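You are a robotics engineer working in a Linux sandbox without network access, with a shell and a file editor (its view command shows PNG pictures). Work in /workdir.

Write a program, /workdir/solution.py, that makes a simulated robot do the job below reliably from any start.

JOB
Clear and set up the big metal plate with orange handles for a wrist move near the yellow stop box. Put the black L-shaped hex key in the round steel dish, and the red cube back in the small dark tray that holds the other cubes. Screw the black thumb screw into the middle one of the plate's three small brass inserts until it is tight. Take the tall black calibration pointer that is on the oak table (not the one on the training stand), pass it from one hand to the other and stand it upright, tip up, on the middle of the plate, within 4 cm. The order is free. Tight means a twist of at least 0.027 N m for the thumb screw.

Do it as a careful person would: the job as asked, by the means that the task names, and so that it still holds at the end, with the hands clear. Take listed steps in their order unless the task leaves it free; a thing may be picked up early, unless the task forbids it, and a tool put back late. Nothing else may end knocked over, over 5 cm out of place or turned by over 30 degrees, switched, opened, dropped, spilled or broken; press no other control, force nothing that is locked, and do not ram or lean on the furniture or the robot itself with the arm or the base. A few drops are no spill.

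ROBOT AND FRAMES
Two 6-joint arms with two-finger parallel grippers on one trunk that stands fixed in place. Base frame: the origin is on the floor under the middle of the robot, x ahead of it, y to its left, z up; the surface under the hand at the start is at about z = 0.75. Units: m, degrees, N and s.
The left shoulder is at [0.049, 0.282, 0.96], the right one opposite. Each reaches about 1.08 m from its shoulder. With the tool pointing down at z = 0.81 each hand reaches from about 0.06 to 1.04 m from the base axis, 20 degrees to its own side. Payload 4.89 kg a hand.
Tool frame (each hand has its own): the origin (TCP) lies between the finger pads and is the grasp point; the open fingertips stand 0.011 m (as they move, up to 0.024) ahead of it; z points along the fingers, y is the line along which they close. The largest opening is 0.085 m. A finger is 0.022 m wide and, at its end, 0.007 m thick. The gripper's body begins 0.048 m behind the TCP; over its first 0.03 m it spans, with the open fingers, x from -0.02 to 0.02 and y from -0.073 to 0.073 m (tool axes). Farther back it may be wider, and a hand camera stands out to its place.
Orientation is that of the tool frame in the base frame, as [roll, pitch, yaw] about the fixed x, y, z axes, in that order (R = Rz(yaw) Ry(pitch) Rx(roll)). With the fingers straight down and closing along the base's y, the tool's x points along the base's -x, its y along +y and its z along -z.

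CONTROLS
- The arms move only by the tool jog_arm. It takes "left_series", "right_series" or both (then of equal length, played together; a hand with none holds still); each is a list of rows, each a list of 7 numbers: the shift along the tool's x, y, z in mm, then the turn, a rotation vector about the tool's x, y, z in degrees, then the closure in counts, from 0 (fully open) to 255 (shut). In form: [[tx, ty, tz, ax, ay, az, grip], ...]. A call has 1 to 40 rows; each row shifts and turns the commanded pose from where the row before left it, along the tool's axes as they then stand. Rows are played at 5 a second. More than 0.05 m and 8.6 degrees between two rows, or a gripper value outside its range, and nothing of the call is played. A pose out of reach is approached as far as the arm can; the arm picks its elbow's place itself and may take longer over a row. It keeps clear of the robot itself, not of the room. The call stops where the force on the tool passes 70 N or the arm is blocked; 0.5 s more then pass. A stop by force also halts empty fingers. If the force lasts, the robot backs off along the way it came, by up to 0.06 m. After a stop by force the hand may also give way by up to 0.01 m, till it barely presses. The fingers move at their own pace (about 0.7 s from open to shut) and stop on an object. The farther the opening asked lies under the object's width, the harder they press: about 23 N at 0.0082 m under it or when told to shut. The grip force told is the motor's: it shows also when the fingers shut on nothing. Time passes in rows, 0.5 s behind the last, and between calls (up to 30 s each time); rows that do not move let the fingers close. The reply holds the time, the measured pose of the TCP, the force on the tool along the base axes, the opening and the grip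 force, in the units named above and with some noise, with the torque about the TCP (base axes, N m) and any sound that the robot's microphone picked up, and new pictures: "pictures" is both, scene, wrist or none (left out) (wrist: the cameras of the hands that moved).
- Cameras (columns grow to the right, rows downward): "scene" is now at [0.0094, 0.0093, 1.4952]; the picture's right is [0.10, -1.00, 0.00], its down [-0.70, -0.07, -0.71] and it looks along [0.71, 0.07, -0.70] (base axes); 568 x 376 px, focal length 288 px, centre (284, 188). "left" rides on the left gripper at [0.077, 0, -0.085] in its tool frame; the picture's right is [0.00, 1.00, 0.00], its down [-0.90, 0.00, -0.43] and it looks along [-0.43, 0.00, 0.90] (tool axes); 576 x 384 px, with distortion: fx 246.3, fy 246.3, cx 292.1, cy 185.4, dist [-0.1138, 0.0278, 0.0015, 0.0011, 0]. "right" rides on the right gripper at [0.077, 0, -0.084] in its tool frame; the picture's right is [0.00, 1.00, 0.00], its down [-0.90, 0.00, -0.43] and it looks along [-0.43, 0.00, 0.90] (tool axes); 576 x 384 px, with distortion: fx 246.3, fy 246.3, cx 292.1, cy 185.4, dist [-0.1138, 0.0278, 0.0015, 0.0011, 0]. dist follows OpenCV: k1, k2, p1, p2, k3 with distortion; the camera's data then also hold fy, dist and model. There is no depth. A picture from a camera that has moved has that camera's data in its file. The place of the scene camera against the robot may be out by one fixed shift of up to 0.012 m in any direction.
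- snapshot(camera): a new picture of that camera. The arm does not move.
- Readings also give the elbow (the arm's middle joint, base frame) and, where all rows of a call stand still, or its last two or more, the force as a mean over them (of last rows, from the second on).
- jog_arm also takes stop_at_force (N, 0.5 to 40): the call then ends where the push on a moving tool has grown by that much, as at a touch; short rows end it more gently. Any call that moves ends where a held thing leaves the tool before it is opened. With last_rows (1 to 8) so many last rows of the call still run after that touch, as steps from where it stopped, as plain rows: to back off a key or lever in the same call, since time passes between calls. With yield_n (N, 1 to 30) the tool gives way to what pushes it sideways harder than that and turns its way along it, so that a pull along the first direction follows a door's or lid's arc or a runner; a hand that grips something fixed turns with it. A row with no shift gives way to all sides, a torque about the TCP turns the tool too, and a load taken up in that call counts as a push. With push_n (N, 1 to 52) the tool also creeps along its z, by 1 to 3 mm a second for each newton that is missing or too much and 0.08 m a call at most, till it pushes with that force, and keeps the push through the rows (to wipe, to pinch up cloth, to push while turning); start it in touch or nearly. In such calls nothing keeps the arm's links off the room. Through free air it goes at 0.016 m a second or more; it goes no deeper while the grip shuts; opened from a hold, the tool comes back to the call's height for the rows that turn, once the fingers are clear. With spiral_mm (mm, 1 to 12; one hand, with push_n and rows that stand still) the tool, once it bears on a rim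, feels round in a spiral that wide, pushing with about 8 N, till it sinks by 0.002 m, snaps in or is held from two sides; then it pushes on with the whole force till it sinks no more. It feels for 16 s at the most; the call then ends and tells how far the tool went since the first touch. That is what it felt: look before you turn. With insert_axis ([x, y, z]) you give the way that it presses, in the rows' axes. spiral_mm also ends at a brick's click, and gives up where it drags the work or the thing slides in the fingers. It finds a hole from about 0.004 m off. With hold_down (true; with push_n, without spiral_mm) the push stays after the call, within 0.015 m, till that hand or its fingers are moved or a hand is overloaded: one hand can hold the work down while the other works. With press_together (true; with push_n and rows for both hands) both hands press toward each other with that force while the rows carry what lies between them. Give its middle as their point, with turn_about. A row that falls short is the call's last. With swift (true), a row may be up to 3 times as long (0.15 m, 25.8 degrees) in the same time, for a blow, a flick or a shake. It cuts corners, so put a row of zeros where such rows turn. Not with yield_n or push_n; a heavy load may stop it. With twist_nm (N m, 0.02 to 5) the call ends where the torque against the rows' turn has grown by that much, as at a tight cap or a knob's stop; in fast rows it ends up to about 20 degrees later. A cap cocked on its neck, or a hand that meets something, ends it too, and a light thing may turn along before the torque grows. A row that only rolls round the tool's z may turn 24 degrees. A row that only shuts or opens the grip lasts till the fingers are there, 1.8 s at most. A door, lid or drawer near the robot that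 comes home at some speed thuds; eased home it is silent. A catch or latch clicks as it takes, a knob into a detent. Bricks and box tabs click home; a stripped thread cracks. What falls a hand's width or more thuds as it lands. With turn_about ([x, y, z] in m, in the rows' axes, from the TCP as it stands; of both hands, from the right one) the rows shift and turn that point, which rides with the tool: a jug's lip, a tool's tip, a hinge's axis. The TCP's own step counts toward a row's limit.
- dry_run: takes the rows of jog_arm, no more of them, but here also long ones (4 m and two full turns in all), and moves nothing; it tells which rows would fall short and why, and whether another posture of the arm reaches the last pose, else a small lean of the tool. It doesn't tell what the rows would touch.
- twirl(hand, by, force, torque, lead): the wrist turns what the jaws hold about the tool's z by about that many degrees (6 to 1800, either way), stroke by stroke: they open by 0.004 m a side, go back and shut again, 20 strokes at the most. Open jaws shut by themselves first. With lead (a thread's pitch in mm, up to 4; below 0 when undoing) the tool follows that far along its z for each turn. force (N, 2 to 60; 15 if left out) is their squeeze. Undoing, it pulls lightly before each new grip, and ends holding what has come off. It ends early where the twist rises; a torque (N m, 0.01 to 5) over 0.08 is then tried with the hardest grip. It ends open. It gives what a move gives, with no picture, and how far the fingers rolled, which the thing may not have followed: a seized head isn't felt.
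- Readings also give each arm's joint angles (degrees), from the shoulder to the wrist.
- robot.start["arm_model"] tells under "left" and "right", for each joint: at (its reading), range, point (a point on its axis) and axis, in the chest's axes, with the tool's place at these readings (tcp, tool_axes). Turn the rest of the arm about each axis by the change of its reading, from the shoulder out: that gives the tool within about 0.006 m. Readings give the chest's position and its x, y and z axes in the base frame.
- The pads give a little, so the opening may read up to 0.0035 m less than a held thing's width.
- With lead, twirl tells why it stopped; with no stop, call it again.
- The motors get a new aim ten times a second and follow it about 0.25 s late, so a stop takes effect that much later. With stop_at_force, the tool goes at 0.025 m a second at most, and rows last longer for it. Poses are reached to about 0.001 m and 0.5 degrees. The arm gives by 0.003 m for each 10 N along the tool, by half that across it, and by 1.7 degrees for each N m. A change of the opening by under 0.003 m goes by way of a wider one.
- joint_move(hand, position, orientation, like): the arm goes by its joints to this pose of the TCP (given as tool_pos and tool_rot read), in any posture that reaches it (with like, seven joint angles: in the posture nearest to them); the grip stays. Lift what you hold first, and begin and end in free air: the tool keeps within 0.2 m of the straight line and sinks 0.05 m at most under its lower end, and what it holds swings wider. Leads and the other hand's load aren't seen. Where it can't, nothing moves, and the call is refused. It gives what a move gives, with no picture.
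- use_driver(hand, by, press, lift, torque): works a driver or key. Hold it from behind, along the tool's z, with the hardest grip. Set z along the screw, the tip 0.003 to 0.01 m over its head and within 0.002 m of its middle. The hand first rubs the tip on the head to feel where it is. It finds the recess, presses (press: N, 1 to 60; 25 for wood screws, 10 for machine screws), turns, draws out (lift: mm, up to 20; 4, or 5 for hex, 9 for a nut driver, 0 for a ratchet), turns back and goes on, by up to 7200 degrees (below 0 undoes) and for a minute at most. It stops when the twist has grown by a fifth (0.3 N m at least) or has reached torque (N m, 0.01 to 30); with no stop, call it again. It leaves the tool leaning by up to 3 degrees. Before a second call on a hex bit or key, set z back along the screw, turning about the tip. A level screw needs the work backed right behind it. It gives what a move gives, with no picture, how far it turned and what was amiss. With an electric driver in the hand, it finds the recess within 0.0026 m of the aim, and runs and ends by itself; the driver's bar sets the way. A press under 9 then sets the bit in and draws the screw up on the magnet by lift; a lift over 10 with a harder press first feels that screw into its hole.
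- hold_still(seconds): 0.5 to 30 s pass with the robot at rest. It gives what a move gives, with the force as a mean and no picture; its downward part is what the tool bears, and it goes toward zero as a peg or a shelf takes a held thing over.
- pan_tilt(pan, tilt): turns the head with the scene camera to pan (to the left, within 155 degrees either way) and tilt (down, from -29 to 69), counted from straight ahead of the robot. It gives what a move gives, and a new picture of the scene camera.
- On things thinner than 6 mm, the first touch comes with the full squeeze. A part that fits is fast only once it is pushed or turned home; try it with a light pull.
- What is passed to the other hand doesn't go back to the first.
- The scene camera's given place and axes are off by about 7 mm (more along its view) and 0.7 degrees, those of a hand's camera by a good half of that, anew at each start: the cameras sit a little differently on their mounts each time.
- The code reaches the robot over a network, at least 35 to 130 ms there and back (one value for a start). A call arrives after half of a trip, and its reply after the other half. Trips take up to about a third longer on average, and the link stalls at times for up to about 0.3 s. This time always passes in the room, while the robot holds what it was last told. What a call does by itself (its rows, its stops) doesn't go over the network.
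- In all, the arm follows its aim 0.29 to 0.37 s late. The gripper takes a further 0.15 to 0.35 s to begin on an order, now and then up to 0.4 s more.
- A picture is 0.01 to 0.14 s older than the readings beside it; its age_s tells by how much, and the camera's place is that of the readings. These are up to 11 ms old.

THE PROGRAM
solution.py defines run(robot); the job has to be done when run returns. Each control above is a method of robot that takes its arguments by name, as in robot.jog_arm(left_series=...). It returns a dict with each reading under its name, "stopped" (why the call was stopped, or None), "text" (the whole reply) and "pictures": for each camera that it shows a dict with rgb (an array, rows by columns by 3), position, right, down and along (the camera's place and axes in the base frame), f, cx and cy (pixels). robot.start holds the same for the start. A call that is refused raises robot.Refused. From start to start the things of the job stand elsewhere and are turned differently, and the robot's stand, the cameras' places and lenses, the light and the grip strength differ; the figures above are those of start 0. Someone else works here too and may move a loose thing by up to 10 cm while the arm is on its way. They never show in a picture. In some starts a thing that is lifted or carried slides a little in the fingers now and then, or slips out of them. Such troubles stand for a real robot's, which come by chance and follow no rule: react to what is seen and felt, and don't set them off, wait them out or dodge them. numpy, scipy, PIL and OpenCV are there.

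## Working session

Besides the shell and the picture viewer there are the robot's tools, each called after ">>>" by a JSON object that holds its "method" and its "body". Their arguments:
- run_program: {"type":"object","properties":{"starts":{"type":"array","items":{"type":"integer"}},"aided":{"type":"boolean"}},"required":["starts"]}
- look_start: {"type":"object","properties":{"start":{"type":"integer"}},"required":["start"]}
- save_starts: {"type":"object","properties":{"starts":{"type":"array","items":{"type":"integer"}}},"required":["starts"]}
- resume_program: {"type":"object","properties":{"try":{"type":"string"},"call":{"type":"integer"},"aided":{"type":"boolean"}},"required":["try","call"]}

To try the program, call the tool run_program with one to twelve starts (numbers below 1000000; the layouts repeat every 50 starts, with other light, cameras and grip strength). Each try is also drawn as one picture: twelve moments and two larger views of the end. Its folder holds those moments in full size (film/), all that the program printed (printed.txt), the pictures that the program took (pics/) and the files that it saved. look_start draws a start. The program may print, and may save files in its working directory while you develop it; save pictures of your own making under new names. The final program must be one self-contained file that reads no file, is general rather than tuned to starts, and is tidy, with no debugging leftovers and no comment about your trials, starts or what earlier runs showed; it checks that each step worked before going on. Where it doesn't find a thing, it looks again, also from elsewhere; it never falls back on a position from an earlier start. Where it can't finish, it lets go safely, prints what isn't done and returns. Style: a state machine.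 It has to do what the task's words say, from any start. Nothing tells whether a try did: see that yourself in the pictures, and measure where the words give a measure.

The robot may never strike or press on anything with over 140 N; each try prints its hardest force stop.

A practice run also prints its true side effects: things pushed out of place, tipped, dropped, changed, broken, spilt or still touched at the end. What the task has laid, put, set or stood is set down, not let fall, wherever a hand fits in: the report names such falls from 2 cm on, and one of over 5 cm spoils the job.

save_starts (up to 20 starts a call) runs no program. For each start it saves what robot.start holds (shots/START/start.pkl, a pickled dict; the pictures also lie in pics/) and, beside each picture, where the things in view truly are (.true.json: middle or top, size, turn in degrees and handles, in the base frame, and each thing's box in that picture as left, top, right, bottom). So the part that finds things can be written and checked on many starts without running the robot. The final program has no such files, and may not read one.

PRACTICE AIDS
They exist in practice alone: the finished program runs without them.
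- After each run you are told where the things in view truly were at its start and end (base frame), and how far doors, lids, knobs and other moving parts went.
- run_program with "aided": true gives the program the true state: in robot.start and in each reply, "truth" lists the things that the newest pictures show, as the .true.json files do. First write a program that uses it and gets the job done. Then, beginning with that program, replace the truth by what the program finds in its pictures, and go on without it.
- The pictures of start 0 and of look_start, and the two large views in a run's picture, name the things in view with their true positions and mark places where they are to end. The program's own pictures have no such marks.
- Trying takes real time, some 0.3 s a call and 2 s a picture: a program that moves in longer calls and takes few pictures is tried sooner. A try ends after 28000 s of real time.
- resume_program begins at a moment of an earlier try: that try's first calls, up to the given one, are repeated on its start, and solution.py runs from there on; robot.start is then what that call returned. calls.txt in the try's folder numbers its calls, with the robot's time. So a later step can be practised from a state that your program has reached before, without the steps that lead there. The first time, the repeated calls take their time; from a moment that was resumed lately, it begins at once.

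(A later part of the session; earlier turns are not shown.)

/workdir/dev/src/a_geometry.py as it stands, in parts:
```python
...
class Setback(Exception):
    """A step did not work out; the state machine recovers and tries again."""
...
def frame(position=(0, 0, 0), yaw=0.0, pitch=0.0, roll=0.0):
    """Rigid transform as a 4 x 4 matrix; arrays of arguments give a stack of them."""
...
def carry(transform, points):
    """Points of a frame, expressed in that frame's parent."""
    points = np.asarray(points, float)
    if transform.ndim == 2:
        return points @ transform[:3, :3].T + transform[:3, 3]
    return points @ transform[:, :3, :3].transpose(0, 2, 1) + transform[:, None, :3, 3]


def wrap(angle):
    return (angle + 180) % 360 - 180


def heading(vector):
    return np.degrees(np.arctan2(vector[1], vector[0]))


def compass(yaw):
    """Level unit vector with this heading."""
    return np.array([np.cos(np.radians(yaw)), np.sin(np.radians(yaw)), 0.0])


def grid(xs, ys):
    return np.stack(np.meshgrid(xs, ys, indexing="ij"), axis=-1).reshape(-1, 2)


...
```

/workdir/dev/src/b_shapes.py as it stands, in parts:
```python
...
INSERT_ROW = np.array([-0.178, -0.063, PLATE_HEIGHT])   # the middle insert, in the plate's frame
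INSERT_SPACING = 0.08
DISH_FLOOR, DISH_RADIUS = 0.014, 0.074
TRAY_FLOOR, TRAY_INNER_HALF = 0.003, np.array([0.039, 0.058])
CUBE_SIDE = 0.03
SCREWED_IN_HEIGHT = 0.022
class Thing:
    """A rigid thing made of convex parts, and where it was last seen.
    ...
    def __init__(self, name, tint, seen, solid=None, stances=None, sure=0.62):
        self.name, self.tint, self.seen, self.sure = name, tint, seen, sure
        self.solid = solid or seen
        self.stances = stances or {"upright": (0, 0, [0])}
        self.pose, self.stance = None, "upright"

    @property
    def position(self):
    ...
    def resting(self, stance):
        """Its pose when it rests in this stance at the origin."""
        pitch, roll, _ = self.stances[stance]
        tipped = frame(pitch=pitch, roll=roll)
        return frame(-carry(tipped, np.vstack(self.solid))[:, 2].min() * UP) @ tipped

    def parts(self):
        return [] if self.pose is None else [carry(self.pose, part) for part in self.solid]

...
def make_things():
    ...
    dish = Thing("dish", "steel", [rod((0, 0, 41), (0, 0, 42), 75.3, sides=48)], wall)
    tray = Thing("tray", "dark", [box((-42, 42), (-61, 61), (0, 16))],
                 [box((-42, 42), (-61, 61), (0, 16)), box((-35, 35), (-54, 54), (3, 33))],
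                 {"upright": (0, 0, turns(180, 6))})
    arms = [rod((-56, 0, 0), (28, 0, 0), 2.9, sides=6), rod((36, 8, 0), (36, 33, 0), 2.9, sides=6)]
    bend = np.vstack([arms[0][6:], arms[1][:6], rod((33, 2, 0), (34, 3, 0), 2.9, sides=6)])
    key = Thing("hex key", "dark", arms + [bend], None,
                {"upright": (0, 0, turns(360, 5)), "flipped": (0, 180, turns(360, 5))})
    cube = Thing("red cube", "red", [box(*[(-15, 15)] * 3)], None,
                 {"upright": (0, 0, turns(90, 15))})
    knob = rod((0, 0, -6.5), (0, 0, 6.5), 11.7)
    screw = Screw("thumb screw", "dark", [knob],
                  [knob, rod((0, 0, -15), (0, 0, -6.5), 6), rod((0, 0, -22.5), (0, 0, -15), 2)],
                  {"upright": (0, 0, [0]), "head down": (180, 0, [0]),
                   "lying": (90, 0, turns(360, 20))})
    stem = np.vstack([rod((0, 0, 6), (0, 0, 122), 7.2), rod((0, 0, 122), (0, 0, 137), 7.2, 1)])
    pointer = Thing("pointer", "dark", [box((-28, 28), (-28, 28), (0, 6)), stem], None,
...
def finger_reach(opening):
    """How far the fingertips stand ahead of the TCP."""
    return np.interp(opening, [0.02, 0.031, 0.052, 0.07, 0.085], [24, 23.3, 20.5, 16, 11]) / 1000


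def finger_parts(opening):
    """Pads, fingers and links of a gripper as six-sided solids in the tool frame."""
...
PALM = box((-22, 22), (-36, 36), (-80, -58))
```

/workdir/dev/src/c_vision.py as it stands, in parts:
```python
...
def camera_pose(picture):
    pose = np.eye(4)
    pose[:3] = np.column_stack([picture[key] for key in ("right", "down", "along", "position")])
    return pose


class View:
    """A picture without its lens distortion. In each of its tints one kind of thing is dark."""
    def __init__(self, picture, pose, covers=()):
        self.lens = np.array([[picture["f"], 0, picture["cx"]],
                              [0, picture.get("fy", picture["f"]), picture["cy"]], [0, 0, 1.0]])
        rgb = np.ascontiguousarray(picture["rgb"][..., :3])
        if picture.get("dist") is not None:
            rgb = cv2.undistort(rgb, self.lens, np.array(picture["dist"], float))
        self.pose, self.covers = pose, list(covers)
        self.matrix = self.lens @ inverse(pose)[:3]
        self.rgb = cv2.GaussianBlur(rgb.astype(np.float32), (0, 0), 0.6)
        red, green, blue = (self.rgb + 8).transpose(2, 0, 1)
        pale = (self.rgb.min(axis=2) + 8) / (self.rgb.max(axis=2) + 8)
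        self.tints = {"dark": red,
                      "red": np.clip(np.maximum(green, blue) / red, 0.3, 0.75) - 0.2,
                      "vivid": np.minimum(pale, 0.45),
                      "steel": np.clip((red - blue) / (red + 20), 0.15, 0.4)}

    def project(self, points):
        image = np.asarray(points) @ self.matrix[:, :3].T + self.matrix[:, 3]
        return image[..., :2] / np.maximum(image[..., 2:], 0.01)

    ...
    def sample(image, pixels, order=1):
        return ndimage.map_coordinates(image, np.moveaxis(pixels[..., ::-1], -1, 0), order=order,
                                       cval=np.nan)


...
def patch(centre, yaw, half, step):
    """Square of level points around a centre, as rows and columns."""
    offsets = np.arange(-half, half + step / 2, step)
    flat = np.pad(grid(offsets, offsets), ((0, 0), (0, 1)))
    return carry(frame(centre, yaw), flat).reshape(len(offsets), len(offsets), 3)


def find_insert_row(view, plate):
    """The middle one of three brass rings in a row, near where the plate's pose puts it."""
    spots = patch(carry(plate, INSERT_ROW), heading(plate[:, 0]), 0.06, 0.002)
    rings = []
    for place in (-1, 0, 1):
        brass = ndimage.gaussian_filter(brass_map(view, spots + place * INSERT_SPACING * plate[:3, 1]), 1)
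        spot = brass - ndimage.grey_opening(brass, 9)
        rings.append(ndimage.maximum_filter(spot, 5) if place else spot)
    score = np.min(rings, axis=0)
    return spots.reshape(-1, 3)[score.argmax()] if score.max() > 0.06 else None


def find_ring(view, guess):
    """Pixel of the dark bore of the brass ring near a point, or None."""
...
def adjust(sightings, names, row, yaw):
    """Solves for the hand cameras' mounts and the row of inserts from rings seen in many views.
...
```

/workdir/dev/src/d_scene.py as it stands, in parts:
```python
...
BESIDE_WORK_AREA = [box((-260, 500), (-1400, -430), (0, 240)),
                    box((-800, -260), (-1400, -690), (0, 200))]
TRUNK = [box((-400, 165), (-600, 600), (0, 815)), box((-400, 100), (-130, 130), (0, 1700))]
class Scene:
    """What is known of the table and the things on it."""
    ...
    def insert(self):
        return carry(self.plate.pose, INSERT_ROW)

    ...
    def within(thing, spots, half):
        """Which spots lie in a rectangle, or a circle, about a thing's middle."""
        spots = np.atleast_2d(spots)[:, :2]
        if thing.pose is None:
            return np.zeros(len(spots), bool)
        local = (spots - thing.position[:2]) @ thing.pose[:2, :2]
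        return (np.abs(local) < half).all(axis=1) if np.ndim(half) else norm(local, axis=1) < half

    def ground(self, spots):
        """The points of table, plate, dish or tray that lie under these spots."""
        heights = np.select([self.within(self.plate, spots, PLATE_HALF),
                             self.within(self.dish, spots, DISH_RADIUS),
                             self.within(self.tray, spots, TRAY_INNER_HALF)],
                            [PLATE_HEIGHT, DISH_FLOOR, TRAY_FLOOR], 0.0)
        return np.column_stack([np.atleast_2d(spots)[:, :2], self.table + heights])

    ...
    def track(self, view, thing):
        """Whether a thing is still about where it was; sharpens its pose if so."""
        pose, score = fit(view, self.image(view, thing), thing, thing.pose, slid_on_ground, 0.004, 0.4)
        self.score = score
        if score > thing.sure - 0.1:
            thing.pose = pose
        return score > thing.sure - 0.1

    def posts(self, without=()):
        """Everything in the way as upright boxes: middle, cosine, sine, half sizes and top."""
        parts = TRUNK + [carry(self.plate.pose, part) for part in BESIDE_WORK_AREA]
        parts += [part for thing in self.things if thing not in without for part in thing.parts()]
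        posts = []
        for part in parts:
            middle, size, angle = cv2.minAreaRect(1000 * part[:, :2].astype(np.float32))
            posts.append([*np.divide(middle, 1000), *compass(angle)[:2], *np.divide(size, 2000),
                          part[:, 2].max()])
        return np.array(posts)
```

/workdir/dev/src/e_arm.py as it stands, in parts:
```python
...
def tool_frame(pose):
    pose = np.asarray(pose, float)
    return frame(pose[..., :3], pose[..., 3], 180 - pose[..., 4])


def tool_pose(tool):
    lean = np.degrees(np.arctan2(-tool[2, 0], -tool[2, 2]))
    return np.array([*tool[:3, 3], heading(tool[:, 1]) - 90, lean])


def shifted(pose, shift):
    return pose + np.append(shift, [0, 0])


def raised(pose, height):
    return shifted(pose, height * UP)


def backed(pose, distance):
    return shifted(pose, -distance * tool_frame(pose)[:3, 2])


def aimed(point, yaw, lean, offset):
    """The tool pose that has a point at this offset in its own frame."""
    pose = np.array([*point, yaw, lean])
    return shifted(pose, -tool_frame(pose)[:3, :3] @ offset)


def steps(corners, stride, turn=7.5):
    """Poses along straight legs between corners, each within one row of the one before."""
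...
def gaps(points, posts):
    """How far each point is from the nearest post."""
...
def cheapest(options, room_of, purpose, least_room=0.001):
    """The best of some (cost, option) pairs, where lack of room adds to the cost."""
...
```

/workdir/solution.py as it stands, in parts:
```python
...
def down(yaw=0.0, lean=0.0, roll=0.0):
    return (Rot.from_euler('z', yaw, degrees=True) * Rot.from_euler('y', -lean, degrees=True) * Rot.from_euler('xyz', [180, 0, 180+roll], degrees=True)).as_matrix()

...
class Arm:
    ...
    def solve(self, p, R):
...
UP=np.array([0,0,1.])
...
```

```bash
cd /workdir/dev/src; cat > f_hand.py <<'EOF'
# --------------------------------------------------------------------------------------- grips

@dataclass(frozen=True)
class Grip:
    """A way to take hold of a thing; lengths in millimetres."""
    width: float                  # of the thing between the pads
    dip: float                    # of the fingers' lowest corner under the point
    reach: float                  # of leaning fingertips past the point
    point: tuple = (0, 0, 0)      # in the thing's frame
    headings: tuple = tuple(range(0, 360, 20))   # towards which the fingers lean, from the thing's
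    leans: tuple = (0,)
    camera_on_top: bool = True    # whether the hand may also be turned over
    spare: float = 18             # extra opening on the way in
    release: float = 18           # extra opening on the way out
    slide: float = 8              # how far the thing can slide down and still be held
    tip: float = 0                # by how much the hand tips back before it sets the thing down
    becomes: str = "upright"      # the stance that the thing then has
    on_ground: bool = False       # the fingertips feel for the ground before they close
    cost: float = 0

    def poses(self, thing_pose):
        """The tool poses that this grip allows."""
        facing = heading(thing_pose[:, 1]) - 90
        point = carry(thing_pose, np.divide(self.point, 1000))
        for turn, lean in itertools.product(self.headings, self.leans):
            sine = np.sin(np.radians(lean))
            tips = point + (self.reach * sine * compass(facing + turn) + (11 * sine - self.dip) * UP) / 1000
            offset = finger_reach(self.width / 1000) * UP
            yield aimed(tips, facing + turn, lean, offset)
            if self.camera_on_top and lean:
                yield aimed(tips, facing + turn + 180, -lean, offset)


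KEY_GRIP = Grip(5.5, dip=2.5, reach=19, headings=(0, 180), leans=(0, 12, 25), spare=16, release=14,
                slide=16, on_ground=True)
KEY_GRIPS = [KEY_GRIP, replace(KEY_GRIP, point=(-35, 0, 0), cost=0.1),
             replace(KEY_GRIP, point=(36, 22, 0), headings=(90, 270), leans=(0, 12, 25, 35), cost=0.3)]
KNOB_GRIP = Grip(23.4, dip=8, reach=11, leans=(0, 15, 30))
TWIRLING_GRIP = Grip(23.4, dip=10.5, reach=0, headings=tuple(range(0, 360, 45)))
HIGH_GRIP = Grip(14.4, dip=26, reach=24, point=(0, 0, 100), leans=(30,), camera_on_top=False,
                 spare=26, release=26, slide=45)
LOW_GRIP = replace(HIGH_GRIP, dip=23, point=(0, 0, 40), leans=(55,), camera_on_top=True)
GRIPS = {
    ("hex key", "upright"): KEY_GRIPS,
    ("hex key", "flipped"): [replace(grip, becomes="flipped") for grip in KEY_GRIPS],
    ("red cube", "upright"): [Grip(30, dip=-2.5, reach=11, headings=(0, 90, 180, 270),
                                   leans=(0, 12, 24, 36), release=4.5, slide=11.5)],
    ("thumb screw", "upright"): [KNOB_GRIP],
    ("thumb screw", "lying"): [Grip(23.4, dip=10, reach=3.5, headings=(180,), leans=(35, 45, 55), tip=90)],
    ("thumb screw", "head down"): [Grip(23.4, dip=5, reach=5, leans=(45,), tip=90, becomes="lying")],
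    ("pointer", "upright"): [HIGH_GRIP],
    ("pointer", "lying"): [replace(LOW_GRIP, dip=16, reach=12, point=(0, 0, 48), headings=(180,),
                                   leans=(42, 50), tip=100.5)],
}


# --------------------------------------------------------------------------------------- hands

FULL_OPENING = 0.085
CRUISE_HEIGHT = 0.185   # of an empty hand over the table: above everything that stands on it
PARKED = np.array([0.38, 0.52, 1.1, 0, 0])
FILLING = np.array([np.kron(np.kron([1 - z, z], [1 - x, x]), [1 - y, y]) for z, x, y in
                    itertools.product(np.linspace(0, 1, 4), (0, 0.5, 1), np.linspace(0, 1, 4))])


class Link:
    """The robot and its latest readings."""

    def __init__(self, robot):
        self.robot, self.readings = robot, dict(robot.start)

    def call(self, control, **arguments):
        try:
            reply = getattr(self.robot, control)(**arguments)
        except self.robot.Refused as refusal:
            raise Setback(f"{control} was refused: {refusal}") from refusal
        self.readings.update(reply)
        return reply


class Hand:
    """One arm with its gripper and camera, and what it holds."""

    def __init__(self, link, scene, side):
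        self.link, self.scene, self.side = link, scene, side
        self.arm = Arm(link.readings, side)
        self.other = None
        self.mount = inverse(self.tool) @ camera_pose(link.readings["pictures"][side])
        self.berth = PARKED * [1, self.arm.sign, 1, 1, 1]
        self.opening = FULL_OPENING
        self.held = self.grip = self.hold = None   # the thing, how it is held, its pose in the tool
        self.way_out = None                        # where a straight move leads back into the open
        self.resume()

    def reading(self, name):
        return self.link.readings[f"{self.side}_{name}"]

    @property
    def tool(self):
        return frame(self.reading("tool_pos"), *self.reading("tool_rot")[::-1])

    @property
    def parked(self):
        return norm(self.pose[:3] - self.berth[:3]) < 0.02

    def resume(self):
        """Carries on from where the tool is, after a call that did not run as commanded."""
        self.aim, self.bias = self.tool, np.zeros(3)
        self.pose = self.unwound(tool_pose(self.aim))

    def unwound(self, pose):
        yaw = self.arm.solve(tool_frame([pose]))[1][0]
        return np.array([*pose[:3], yaw + wrap(pose[3] - yaw), pose[4]])

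    def room(self, poses, posts, opening=None, floor=0.0, other=None):
        """The least gap or slack at each pose. Fingers and load may touch things up to `floor`."""
        tools = tool_frame(poses)
        slack, _, balls, radii = self.arm.solve(tools)
        points = [FILLING @ part for part in finger_parts(opening or self.opening)]
        if self.held:
            points += [carry(self.hold, [*part, part.mean(axis=0)]) for part in self.held.solid]
        points = carry(tools, np.vstack(points))
        room = [slack, (gaps(balls, posts) - radii).min(axis=1),
                gaps(points, posts[posts[:, -1] > floor + 0.002]).min(axis=1)]
        others, sizes = self.other.bulk(self.other.berth if other is None else other)
        for own, own_radii in ((balls, radii), (points[:, ::5], 0)):
            distances = (cdist(own.reshape(-1, 3), others) - sizes).min(axis=1)
            room.append((distances.reshape(len(tools), -1) - own_radii).min(axis=1))
        return np.min(room, axis=0)

    def bulk(self, pose):
        """Middles and radii of balls that take in the arm, the fingers and the load at a pose."""
        tools = tool_frame([pose])
        _, _, balls, radii = self.arm.solve(tools)
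        ends = [[0, 0, 0], [0, 0.04, -0.045], [0, -0.04, -0.045]]
        ends += [self.hold[:3, 3]] if self.held else []
        return np.vstack([balls[0], carry(tools[0], ends)]), np.append(radii, [0.04] * len(ends))

    def play(self, poses, rest=1, pictures="none", **options):
        """Runs the tool through these poses. Gives the last reply."""
        closure = int(round(255 * (1 - self.opening / FULL_OPENING)))
        rows = []
        for self.pose in poses:
            target = tool_frame(shifted(self.pose, self.bias))
            change, self.aim = inverse(self.aim) @ target, target
            turn = Rotation.from_matrix(change[:3, :3]).as_rotvec(degrees=True)
            rows.append([*(1000 * change[:3, 3]).tolist(), *turn.tolist(), closure])
        rows += [[0] * 6 + [closure]] * rest
        for first in range(0, len(rows), 40):
            series = {f"{self.side}_series": rows[first:first + 40]}
            try:
                reply = self.link.call("jog_arm", pictures=pictures, **series, **options)
            except Setback:
                self.resume()
                raise
            if reply["stopped"]:
                break
        missed = inverse(self.aim) @ self.tool
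        short = norm(missed[:3, 3]) > 0.01 or np.trace(missed[:3, :3]) < 2.995
        if reply["stopped"] or short or "push_n" in options:
            self.resume()
        self.check_hold()
        if (reply["stopped"] or short) and not options:
            raise Setback(f"the {self.side} hand fell short: {reply['stopped'] or 'out of reach'}")
        return reply

    def move(self, goal):
        self.play(steps([self.pose, self.near(goal)], 0.03))

    def feel(self, goal, stride=0.002, force=3):
        """Moves gently; tells whether it was stopped by a touch."""
        poses = steps([self.pose, self.near(goal)], stride)
        return bool(self.play(poses, stop_at_force=force)["stopped"])

    def near(self, goal):
        return np.array([*goal[:3], self.pose[3] + wrap(goal[3] - self.pose[3]), goal[4]])

    def settle(self):
        """Takes out the arm's small lasting error."""
        for _ in range(3):
            error = self.pose[:3] - self.tool[:3, 3]
            if not 0.0004 < norm(error) < 0.005:
                break
            self.bias = self.bias + error
            self.play([self.pose])

    def travel(self, goal, opening=None, alone=True):
        """Goes to a pose by the lowest and straightest way that has room."""
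        if alone:
            self.other.park()
        self.opening = opening or self.opening
        ends = [self.pose, self.unwound(goal)]
        level = min(ends[0][2], ends[1][2]) if self.held else self.scene.table + CRUISE_HEIGHT
        options = []
        for rise, pull in itertools.product(np.arange(0, 0.3, 0.03), (0, 0.06, 0.15, 0.3)):
            turns = []
            for end in ends:
                inward = self.berth[:2] * 0.3 + [0.45, 0] - end[:2]
                inward *= min(1.0, pull / (norm(inward) + 1e-9))
                turns.append(shifted(end, [*inward, max(0.0, level + rise - end[2])]))
            options.append((rise + pull / 2, [ends[0], *turns, ends[1]]))
        posts = self.scene.posts([self.held])

        def room_of(corners):
            return self.room(steps(corners, 0.03), posts, other=self.other.pose)

        least = min(0.004, room_of([ends[0]] * 2)[0] - 0.001, room_of([ends[1]] * 2)[0] - 0.001)
        corners = cheapest(options, room_of, f"for the {self.side} arm to travel", least)
        self.bias = np.zeros(3)
        self.play(steps(corners, 0.03 if self.held else 0.043), rest=2)

    def park(self):
        if not self.parked:
            self.withdraw()
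            self.travel(self.berth, alone=False)

    def withdraw(self):
        """Goes back into the open the way it came."""
        way_out, self.way_out = self.way_out, None
        if way_out is not None:
            self.move(way_out)

    def view(self):
        picture = self.play([], pictures="wrist")["pictures"][self.side]
        covers = finger_parts(self.reading("gripper_width")) + [PALM]
        covers += [carry(self.hold, part) for part in self.held.solid] if self.held else []
        return View(picture, self.tool @ self.mount, [carry(self.tool, part) for part in covers])

    def open_to(self, opening):
        self.opening = opening
        self.play([])

    def take(self, thing, grip, pose):
        """Closes on a thing that has this pose, gently at first."""
        self.hold = inverse(self.tool) @ pose
        self.hold[1, 3] -= carry(self.hold, np.divide(grip.point, 1000))[1]
        for opening in (grip.width + 3, grip.width - 1.5, 0):
            self.open_to(opening / 1000)
        if not self.feels(grip):
            self.open_to((grip.width + grip.spare) / 1000)
            raise Setback(f"the {self.side} hand missed the {thing.name}")
        self.held, self.grip = thing, grip

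    def feels(self, grip):
        return -min(4.5, grip.width / 2) < 1000 * self.reading("gripper_width") - grip.width < 4

    def check_hold(self):
        if self.held:
            self.held.pose = self.tool @ self.hold
            if not self.feels(self.grip):
                thing, self.held = self.held, None
                thing.pose = frame(self.scene.ground(thing.position)[0]) @ thing.resting(thing.stance)
                self.link.call("hold_still", seconds=2)
                raise Setback(f"the {thing.name} slipped out of the {self.side} hand")

    def let_go(self):
        """Opens, and leaves backwards along the fingers."""
        self.held = None
        self.open_to((self.grip.width + self.grip.release) / 1000)
        self.way_out = backed(self.pose, HOVER)
        self.play(steps([self.pose, backed(self.pose, 0.03)], 0.01), rest=0)
        self.withdraw()

    def restings(self, spot, yaws):
        """For each yaw the tool pose at which the load rests on a spot."""
        for yaw in yaws:
            pose = np.array([0, 0, 0, yaw, self.carrying_lean])
            placed = tool_frame(pose) @ self.hold
            lowest = carry(placed, np.vstack(self.held.solid))[:, 2].min()
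            yield shifted(pose, spot - [*carry(placed, self.held.middle)[:2], lowest])
EOF
cat > g_job.py <<'EOF'
# ------------------------------------------------------------------------------------- looking

CLOSE, WIDE = 0.19, 0.28   # distances from which a hand looks at things
INSERT_VIEWS = [(0, 0, 0.14), (-90, 0, 0.14), (-150, -20, 0.16), (-90, 25, 0.16), (0, 30, 0.15),
                (90, 0, 0.14)]   # yaw (of the left hand), lean, distance


class Lookout:
    """Finds things: from afar with the head's camera, and from close by with a hand's."""

    def __init__(self, link, scene, hands):
        self.link, self.scene, self.hands = link, scene, hands
        self.head_correction = np.eye(4)

    def head_view(self, pan=0, tilt=50):
        for hand in self.hands:
            hand.park()
        picture = self.link.call("pan_tilt", pan=pan, tilt=tilt)["pictures"]["scene"]
        return View(picture, self.head_correction @ camera_pose(picture))

    def hand_view(self, point, distance):
        """Looks at a point from as nearly straight above as a hand can."""
        options = []
        for hand in [hand for hand in self.hands if hand.held] or self.hands:
            outward = heading(point - hand.arm.base)
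            for turn, lean in itertools.product(range(-135, 136, 45), (0, 15, 30, 45, -15, -30, -45)):
                offset = [0.045, 0, distance / np.cos(np.radians(lean))]
                pose = hand.unwound(aimed(point, outward + turn, lean, offset))
                cost = 0.004 * abs(lean) + 0.0003 * abs(pose[3] - hand.pose[3]) + 0.1 * hand.parked
                options.append((cost + 0.1 * norm(point - hand.arm.base), (hand, pose)))
        posts = self.scene.posts([hand.held for hand in self.hands])
        hand, pose = cheapest(options, lambda option: option[0].room([option[1]], posts), "to look")
        hand.travel(pose, None if hand.held else FULL_OPENING)
        return hand.view()

    def sight_inserts(self, hand):
        """Sightings of the plate's brass rings from several sides."""
        plate, sightings = self.scene.plate, []
        for yaw, lean, distance in INSERT_VIEWS:
            pose = aimed(self.scene.insert, yaw * hand.arm.sign, lean, [0.01, 0, distance])
            if hand.room([pose], self.scene.posts())[0] < 0.005:
                continue
            hand.travel(pose, FULL_OPENING)
            view = hand.view()
            if not sightings:
                middle = find_insert_row(view, plate.pose)
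                if middle is None:
                    continue
                plate.pose = frame(middle - self.scene.insert) @ plate.pose
            for number in (-1, 0, 1):
                pixel = find_ring(view, self.scene.insert + number * INSERT_SPACING * plate.pose[:3, 1])
                if pixel is not None:
                    sightings.append((hand.side, view, number, pixel))
        return sightings

    def calibrate(self):
        """Fixes the plate's pose and the cameras' errors by the row of inserts."""
        plate, rough = self.scene.plate, self.scene.plate.pose
        sightings = [sighting for hand in self.hands for sighting in self.sight_inserts(hand)]
        sides = [hand.side for hand in self.hands]
        if min(sum(sighting[0] == side for sighting in sightings) for side in sides) < 6:
            raise Setback("too few sightings of the inserts")
        corrections, middle, yaw, errors = adjust(sightings, sides, self.scene.insert, heading(rough[:, 0]))
        if np.percentile(errors, 70) > 1.2:
            raise Setback("the sightings of the inserts disagree")
        for hand in self.hands:
            hand.mount = hand.mount @ corrections[hand.side]
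        plate.pose = frame(middle, yaw) @ frame(-INSERT_ROW)
        self.head_correction = plate.pose @ inverse(rough)

    def leads(self, thing):
        """Yields whenever there is a new idea of where a thing is, searching ever more widely."""
        scene = self.scene
        if thing.pose is not None:
            last = scene.ground(thing.position)[0]
            yield
            thing.pose = None
            if scene.spot(self.hand_view(last, WIDE), thing, last, 0.3):
                yield
        thing.pose = None
        if scene.spot(self.head_view(), thing, scene.plate.position, 0.8):
            yield
        for row, x in enumerate((-0.56, -0.34, -0.12, 0.1)):
            for y in (-0.45, -0.2, 0.05, 0.3)[::(-1) ** row]:
                thing.pose = None
                spot = scene.ground(carry(scene.plate.pose, [x, y, 0]))[0]
                try:
                    view = self.hand_view(spot, WIDE - 0.04)
                except Setback:
                    continue
                if scene.spot(view, thing, spot, 0.22):
                    yield

    def locate(self, thing):
        """Finds a thing and confirms it in the middle of a close view, which is returned."""
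        for _ in self.leads(thing):
            for _ in range(2):
                centre = np.vstack(thing.parts()).mean(axis=0)
                before, view = thing.position, self.hand_view(centre, CLOSE)
                if not self.scene.spot(view, thing, before, 0.13):
                    break
                if norm((thing.position - before)[:2]) < 0.035:
                    return view
        thing.pose = None
        raise Setback(f"the {thing.name} is nowhere to be seen")


# ------------------------------------------------------------------------------- state machine

HOVER = 0.11            # from how far back along the fingers a hand comes in
LIFT = 0.055            # how high a thing is taken up before it is carried off
ALL_YAWS = range(0, 360, 20)
TRAY_SLOTS = grid((-0.0215, 0.0215), (-0.0405, 0, 0.0405))
THREAD_PITCH = 0.7      # mm
TWIRL_TORQUE, FINAL_TORQUE = 0.06, 0.08   # N m
MOST_TRIES = 14         # picks and setbacks for one thing

State = enum.Enum("State", "SURVEY CALIBRATE MAP CHOOSE FIND PICK HAND_OVER PLACE SEAT TIGHTEN "
                           "SET_ASIDE RECOVER FINISH DONE")


class Job:
    """Each state is the method of its name, which returns the next state."""

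    def __init__(self, robot):
        self.link, self.scene = Link(robot), Scene()
        self.hands = left, right = [Hand(self.link, self.scene, side) for side in ("left", "right")]
        left.other, right.other = right, left
        self.lookout = Lookout(self.link, self.scene, self.hands)
        scene = self.scene
        self.homes = {scene.key: scene.dish, scene.cube: scene.tray}
        self.todo = [scene.key, scene.cube, scene.pointer, scene.screw]
        self.to_check = [scene.key, scene.cube, scene.pointer]
        self.tries = dict.fromkeys(scene.things, 0)
        self.thing, self.hand = scene.plate, left
        self.overview = None      # the head's first view
        self.receiver = None      # the hand that the pointer has been passed to
        self.set_down = set()     # things last left at their goal by a hand
        self.slots = []           # (how taken it looks, place in the tray's frame)
        self.taken_slots = []     # places in the tray where the cube did not go down

    def run(self):
        state = State.SURVEY
        while state is not State.DONE:
            try:
                state = getattr(self, state.name.lower())()
            except Setback as setback:
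                print(f"{state.name}: {setback}")
                self.tries[self.thing] += 1
                state = State.RECOVER

    # The states.

    def survey(self):
        """Finds the plate with the head's camera."""
        for pan, tilt in ((0, 50), (0, 38), (20, 45), (-20, 45))[self.tries[self.thing]:]:
            self.overview = self.lookout.head_view(pan, tilt)
            if self.scene.spot(self.overview, self.scene.plate, 0.75 * compass(pan), 0.7):
                return State.CALIBRATE
        return State.FINISH

    def calibrate(self):
        self.lookout.calibrate()
        return State.MAP

    def map(self):
        """Finds all loose things, so that every move can keep clear of them."""
        scene, view = self.scene, self.overview
        view.stand_at(self.lookout.head_correction @ view.pose)
        for thing in (scene.tray, scene.pointer, scene.dish, scene.cube, scene.screw, scene.key):
            scene.spot(view, thing, scene.plate.position, 0.8)
        for self.thing in (scene.pointer, scene.dish, scene.tray, scene.screw, scene.cube, scene.key):
            try:
                self.lookout.locate(self.thing)
            except Setback as setback:
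                print(f"MAP: {setback}")
        return State.CHOOSE

    def choose(self):
        """Takes up the next thing; one that keeps failing waits till the others are done."""
        hopeful = [thing for thing in self.todo if self.tries[thing] < MOST_TRIES]
        if not hopeful and self.to_check:
            hopeful = [thing for thing in self.to_check if thing not in self.todo]
            self.todo, self.to_check = self.todo + hopeful, []
        if not hopeful:
            return State.FINISH
        self.thing = min(hopeful, key=lambda thing: self.tries[thing] // 5)
        return State.FIND

    def find(self):
        """Looks where the thing is now, which also checks the step before."""
        thing = self.thing
        self.locate_home()
        self.lookout.locate(thing)
        if not self.at_goal():
            self.set_down.discard(thing)
        elif thing is self.scene.screw:
            return State.TIGHTEN
        elif thing in self.set_down or self.tries[thing] >= MOST_TRIES - 2:
            self.todo.remove(thing)
            return State.CHOOSE
        return State.PICK if self.tries[thing] < MOST_TRIES else State.CHOOSE

    def pick(self):
        thing = self.thing
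        self.tries[thing] += 1
        hands = [self.receiver] if thing is self.scene.pointer and self.receiver else self.hands
        grip = self.approach(hands, GRIPS[thing.name, thing.stance])
        hand = self.hand
        hand.take(thing, grip, thing.pose)
        hand.carrying_lean = hand.pose[4] - grip.tip * np.sign(hand.pose[4])
        hand.way_out = raised(hand.pose, LIFT)
        hand.play(steps([hand.pose, raised(hand.pose, 0.015)], 0.005), rest=0)
        hand.withdraw()
        return self.onward()

    def hand_over(self):
        """The other hand takes the pointer lower down, from the far side, in mid-air."""
        scene, giver, taker, pointer = self.scene, self.hand, self.hand.other, self.thing
        options = []
        for spot in scene.ground(grid(np.arange(0.4, 0.85, 0.08), np.arange(-0.24, 0.25, 0.08))):
            yaws = np.arange(-60, 61, 20) - 90 * giver.arm.sign
            for (yaw, giving), height in itertools.product(zip(yaws, giver.restings(spot, yaws)), (0.06, 0.1, 0.15)):
                cost = height + 0.3 * norm(giving[:2] - giver.pose[:2]) + 0.0005 * abs(abs(yaw) - 90)
                options.append((cost, raised(giving, height)))
        posts = scene.posts([pointer])
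        opening = (LOW_GRIP.width + LOW_GRIP.spare) / 1000

        def taking(giving, held):
            return aimed(carry(held, np.divide(LOW_GRIP.point, 1000)), giving[3], -LOW_GRIP.leans[0], np.zeros(3))

        def room_of(giving):
            pose = taking(giving, tool_frame(giving) @ giver.hold)
            return np.concatenate([giver.room([giving, backed(giving, HOVER)], posts),
                                   taker.room([pose], posts, opening, other=backed(giving, HOVER + 0.03)),
                                   taker.room([backed(pose, HOVER + 0.03)], posts, opening, other=giving)])

        giver.travel(cheapest(options, room_of, "to pass the pointer"))
        pose = taking(giver.pose, pointer.pose)
        taker.travel(backed(pose, HOVER + 0.03), opening, alone=False)
        taker.way_out = taker.pose
        taker.move(backed(pose, 0.06))
        taker.settle()
        if taker.feel(pose, stride=0.005, force=4):
            raise Setback("the second hand met something")
        giver.check_hold()
        taker.take(pointer, LOW_GRIP, pointer.pose)
        taker.carrying_lean, taker.way_out, self.hand, self.receiver = pose[4], None, taker, taker
        giver.let_go()
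        taker.check_hold()
        giver.park()
        return State.PLACE

    def place(self):
        """Sets the key, the cube or the pointer down at its goal."""
        scene, hand, thing = self.scene, self.hand, self.thing
        if thing is scene.cube:
            square = heading(scene.tray.pose[:, 0]) + hand.pose[3] - heading(thing.pose[:, 0])
            options = [(cost + 3 * sum(norm(spot - taken) < 0.02 for taken in self.taken_slots), pose)
                       for cost, slot in self.slots for spot in [carry(scene.tray.pose, [*slot, TRAY_FLOOR])]
                       for pose in hand.restings(spot, square + np.arange(0, 360, 90))]
        else:
            goal = scene.dish if thing is scene.key else scene.plate
            options = [(0, pose) for pose in hand.restings(scene.ground(goal.position)[0], ALL_YAWS)]
        pose = self.plan_landing(options)
        if pose is None:
            return State.SET_ASIDE
        if self.lower(pose, self.homes.get(thing)) * 1000 > hand.grip.slide:
            self.taken_slots.append(scene.ground(thing.position)[0])
            raise Setback(f"the {thing.name} came down on something")
        self.set_down.add(thing)
        self.release()
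        return State.FIND

    def seat(self):
        """Stands the screw in the mouth of the middle insert."""
        hand = self.hand
        pose = self.plan_landing([(0, pose) for pose in hand.restings(self.scene.insert, ALL_YAWS)])
        if pose is None:
            return State.SET_ASIDE
        if self.lower(pose, stride=0.001) * 1000 > hand.grip.slide + 3:
            raise Setback("something lies on the insert")
        hand.play([], rest=3, push_n=5, spiral_mm=4, insert_axis=(-hand.tool[2, :3]).tolist())
        seated, places = raised(hand.pose, -0.001), []
        for turn in (0, 180, 90, 270):
            hand.play([shifted(seated, 0.0015 * compass(turn))], rest=3)
            places.append(hand.tool[:2, 3])
        hand.move(raised(seated, 0.0007))
        if np.ptp(places, axis=0).max() > 0.0012:
            raise Setback("the screw's tip has not found the hole")
        self.release()
        return State.TIGHTEN

    def tighten(self):
        """Turns the screw till it is tight, and feels that its knob is all the way down."""
        scene, screw = self.scene, self.thing
        screw.stance, screw.pose = "upright", frame(scene.insert) @ screw.resting("upright")
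        self.approach(self.hands, [TWIRLING_GRIP], fixed=True)
        hand = self.hand
        ready = hand.pose
        for number in range(9):
            stopped = self.link.call("twirl", hand=hand.side, by=1500, lead=THREAD_PITCH, torque=TWIRL_TORQUE)["stopped"]
            hand.resume()
            hand.open_to(0.04)
            ready[2] = max(hand.pose[2], ready[2] - 0.003, scene.insert[2] + 0.029)
            hand.play(steps([hand.pose, ready], 0.03), rest=2)
            hand.settle()
            if number == 0 and self.comes_loose():
                return State.SEAT
            if stopped and self.resists_turning() and self.knob_height(ready) < SCREWED_IN_HEIGHT + 0.0025:
                self.todo.remove(screw)
                hand.withdraw()
                return State.CHOOSE
        raise Setback("the screw does not get tight")

    def set_aside(self):
        """Sets the thing down on a free spot, to be taken again in another way or left there."""
        hand = self.hand
        spots = carry(self.scene.plate.pose, np.pad(grid(np.arange(-0.55, 0.1, 0.07), np.arange(-0.3, 0.35, 0.07)), ((0, 0), (0, 1))))
        spots = [spot for spot in self.scene.ground(spots) if self.scene.is_free(spot, self.thing)]
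        options = [(0.2 * norm(spot[:2] - hand.pose[:2]) + 0.5 * norm(spot[:2] - [0.6, 0]), pose)
                   for spot in spots for pose in hand.restings(spot, range(0, 360, 45))]
        pose = self.plan_landing(options)
        if pose is None:
            raise Setback(f"no room to set the {self.thing.name} down")
        self.lower(pose)
        self.release()
        return State.FIND

    def recover(self):
        """Gets the hands into the open, and goes on with what they hold or starts the step anew."""
        for hand in sorted(self.hands, key=lambda hand: hand is self.hand):
            hand.withdraw()
        if self.thing is self.scene.plate:
            return State.SURVEY if self.tries[self.thing] < 4 else State.FINISH
        if not self.hand.held:
            return State.CHOOSE
        if self.tries[self.thing] > MOST_TRIES + 3:
            return State.FINISH
        if self.tries[self.thing] > MOST_TRIES:
            return State.SET_ASIDE
        self.locate_home()
        return self.onward()

    def finish(self):
        """Leaves the hands empty and clear, and tells what is not done."""
        for hand in sorted(self.hands, key=lambda hand: not hand.held):
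            try:
                if hand.held:
                    hand.feel(raised(hand.pose, self.scene.table - hand.pose[2]))
                    hand.let_go()
                hand.park()
            except Setback as setback:
                print(f"FINISH: {setback}")
        print("Not done: " + ", ".join(thing.name for thing in self.todo) if self.todo else "All done.")
        return State.DONE

    # Steps that the states share.

    def onward(self):
        """The state that follows for the thing in the hand."""
        if self.thing is self.scene.screw:
            return State.SEAT if self.hand.grip.becomes == "upright" else State.SET_ASIDE
        if self.thing is self.scene.pointer and not self.receiver:
            return State.HAND_OVER if self.hand.grip is HIGH_GRIP else State.SET_ASIDE
        return State.PLACE

    def at_goal(self):
        scene, thing = self.scene, self.thing
        if thing is scene.key:
            return scene.within(scene.dish, np.vstack(thing.parts()), DISH_RADIUS).all()
        if thing is scene.cube:
            return scene.within(scene.tray, thing.position, TRAY_INNER_HALF - 0.011)[0]
        if thing is scene.pointer:
            return self.receiver and thing.stance == "upright" and scene.within(scene.plate, thing.position, 0.03)[0]
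        return thing.stance == "upright" and norm((thing.position - scene.insert)[:2]) < 0.004

    def locate_home(self):
        """Finds the dish or tray that the thing goes into, and sees which slots look free."""
        home = self.homes.get(self.thing)
        if home:
            view = self.lookout.locate(home)
            if home is self.scene.tray:
                tops = carry(home.pose, np.pad(TRAY_SLOTS, ((0, 0), (0, 1)), constant_values=TRAY_FLOOR + CUBE_SIDE))
                self.slots = [(2 * colourfulness(view, top) + 0.5 * (slot[1] == 0), slot) for top, slot in zip(tops, TRAY_SLOTS)]

    def approach(self, hands, grips, fixed=False):
        """Brings the best placed hand's fingers round the thing, watching that it stays put."""
        scene, thing = self.scene, self.thing
        options = [(grip.cost + 0.003 * abs(pose[4]) * (len(grip.leans) > 1) + 0.05 * hand.parked
                    + 0.5 * norm(pose[:2] - hand.arm.base[:2]) + 0.0005 * abs(wrap(pose[3] - heading(pose[:2] - hand.arm.base[:2]))),
                    (hand, grip, pose))
                   for hand in hands for grip in grips for pose in grip.poses(thing.pose)]
        posts, floor = scene.posts([thing]), scene.ground(thing.position)[0, 2]

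        def room_of(option):
            hand, grip, pose = option
            poses = [backed(pose, distance) for distance in (0, 0.025, 0.06, HOVER)] + [raised(pose, LIFT)]
            return hand.room(poses, posts, (grip.width + grip.spare) / 1000, floor)

        hand, grip, pose = cheapest(options, room_of, f"to take the {thing.name}")
        self.hand, planned = hand, thing.pose
        relation = inverse(planned) @ tool_frame(pose)

        def watched():
            if not scene.track(hand.view(), thing):
                raise Setback(f"the {thing.name} is no longer where it was")
            if fixed:
                thing.pose = planned
            return tool_pose(thing.pose @ relation)

        hand.travel(backed(pose, HOVER), (grip.width + grip.spare) / 1000)
        hand.way_out = hand.pose
        hand.move(backed(watched(), 0.045))
        hand.settle()
        pose = watched()
        if hand.feel(backed(pose, 0.005 * grip.on_ground), stride=0.004):
            raise Setback(f"the fingers met something on the way to the {thing.name}")
        pose = watched()
        if grip.on_ground:
            if not hand.feel(raised(pose, -0.008)):
                raise Setback(f"no ground under the {thing.name}")
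            hand.move(raised(hand.pose, -0.001))
        else:
            hand.move(np.append(pose[:2], hand.pose[2:]))
            hand.settle()
        return grip

    def plan_landing(self, options):
        """The best of some (cost, tool pose) pairs for setting the load down, or None."""
        scene, hand = self.scene, self.hand
        posts = scene.posts([self.thing, scene.tray] if self.thing is scene.cube else [self.thing])
        opening = (hand.grip.width + hand.grip.release) / 1000

        def room_of(pose):
            floor = scene.ground(carry(tool_frame(pose) @ hand.hold, self.thing.middle))[0, 2]
            poses = [pose, raised(pose, 0.025), raised(pose, LIFT), backed(pose, 0.05), backed(pose, HOVER)]
            return hand.room(poses, posts, opening, floor)

        options = [(cost + 0.0003 * abs(hand.unwound(pose)[3] - hand.pose[3]), pose) for cost, pose in options]
        try:
            return cheapest(options, room_of, "")
        except Setback:
            return None

    def lower(self, pose, home=None, stride=0.002):
        """Carries the load over a pose and lowers it till it touches; gives how far above that is."""
        hand = self.hand
        hand.travel(raised(pose, LIFT))
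        hand.way_out = hand.pose
        for height in (0.018, -0.008):
            if home:
                before = home.pose
                if not self.scene.track(hand.view(), home):
                    raise Setback(f"the {home.name} is no longer where it was")
                pose = tool_pose(home.pose @ inverse(before) @ tool_frame(pose))
                hand.move(np.array([*pose[:2], hand.pose[2], *pose[3:]]))
            hand.settle()
            if hand.feel(raised(pose, height), stride if height < 0 else 0.003):
                return hand.pose[2] - pose[2]
        raise Setback(f"the {self.thing.name} found no ground")

    def release(self):
        self.thing.stance = self.hand.grip.becomes
        self.hand.let_go()

    def comes_loose(self):
        """Pulls lightly at the screw. If its thread has not caught, the hand is left holding it."""
        hand, start = self.hand, self.hand.pose
        hand.take(self.thing, TWIRLING_GRIP, self.thing.pose)
        hand.carrying_lean = 0
        if not hand.feel(raised(start, 0.006), stride=0.001, force=4):
            hand.withdraw()
            return True
        hand.held = None
        hand.open_to(0.04)
        hand.move(start)
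        hand.settle()
        return False

    def resists_turning(self):
        """Gives the screw a last firm turn; tells whether the twist rose to the final torque."""
        hand, start = self.hand, self.hand.pose
        hand.open_to(0)
        turned = start - [0, 0, 0, 40, 0]
        stopped = hand.play(steps([start, turned], 0.03, turn=1.2), twist_nm=FINAL_TORQUE)["stopped"]
        hand.open_to(0.04)
        hand.move(start)
        return bool(stopped)

    def knob_height(self, ready):
        """Touches the top of the knob with shut fingers, and comes back."""
        hand = self.hand
        above = np.array([*ready[:2], self.scene.insert[2] + 0.036 + finger_reach(0), *ready[3:]])
        hand.move(above)
        hand.open_to(0)
        hand.feel(raised(above, -0.02), stride=0.001)
        height = hand.tool[2, 3] - finger_reach(0) - self.scene.insert[2]
        hand.move(above)
        hand.open_to(0.04)
        hand.move(ready)
        return height


def run(robot):
    Job(robot).run()
EOF
python3 - <<'EOF'
import re
p='/workdir/dev/src/c_vision.py'; s=open(p).read()
s=s.replace('''        self.pose, self.covers = pose, list(covers)
        self.matrix = self.lens @ inverse(pose)[:3]
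''','''        self.covers = list(covers)
        self.stand_at(pose)
''').replace('''    def project(self, points):''','''    def stand_at(self, pose):
        self.pose, self.matrix = pose, self.lens @ inverse(pose)[:3]

    def project(self, points):''')
s=s.replace('''def find_insert_row(''','''def colourfulness(view, centre):
    """How strongly coloured the picture is about a point, from 0 to 1."""
    pixels = view.project(patch(centre, 0, 0.008, 0.002))
    vividness = (view.rgb.max(axis=2) - view.rgb.min(axis=2)) / (view.rgb.max(axis=2) + 30)
    return np.nan_to_num(view.sample(vividness, pixels), nan=0.3).mean()


def find_insert_row(''')
open(p,'w').write(s)
p='/workdir/dev/src/b_shapes.py'; s=open(p).read()
s=s.replace('''        self.pose, self.stance = None, "upright"
''','''        self.pose, self.stance = None, "upright"
        self.middle = np.zeros(3)   # the point of it that is put on a goal
''').replace('''    cube = Thing("red cube"''','''    key.middle = np.array([-0.01, 0.0165, 0])
    cube = Thing("red cube"''')
open(p,'w').write(s)
p='/workdir/dev/src/d_scene.py'; s=open(p).read()
s=s.replace('''        parts = TRUNK + [carry(self.plate.pose, part) for part in BESIDE_WORK_AREA]
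''','''        parts = TRUNK + [box((0, 2000), (-2000, 2000), [1000 * self.table])]
        if self.plate.pose is not None:
            parts += [carry(self.plate.pose, part) for part in BESIDE_WORK_AREA]
''').replace('''    def posts(self, without=()):''','''    def is_free(self, spot, thing):
        """Whether there is level ground all round a spot, with nothing but this thing near."""
        ring = self.ground([spot + 0.06 * compass(yaw) for yaw in range(0, 360, 45)])
        posts = self.posts([thing])
        return np.ptp(ring[:, 2]) == 0 and gaps(spot, posts[posts[:, -1] > spot[2] + 0.002]) > 0.065

    def posts(self, without=()):''')
open(p,'w').write(s)
EOF
cat > /workdir/dev/build.py <<'EOF'
import sys,glob
src=[open(f).read().rstrip('\n') for f in sorted(glob.glob('/workdir/dev/src/[a-z]_*.py'))]
text='\n\n\n'.join(src)+'\n'
if len(sys.argv)>1:
    text+='\n\n'+open('/workdir/dev/harness.py').read().replace('OPTIONS = {}','OPTIONS = dict('+', '.join(sys.argv[2:])+')')
open('/workdir/solution.py','w').write(text)
print(text.count('\n'),'lines')
EOF
cd /workdir; python3 dev/build.py
```

```text
1457 lines
```

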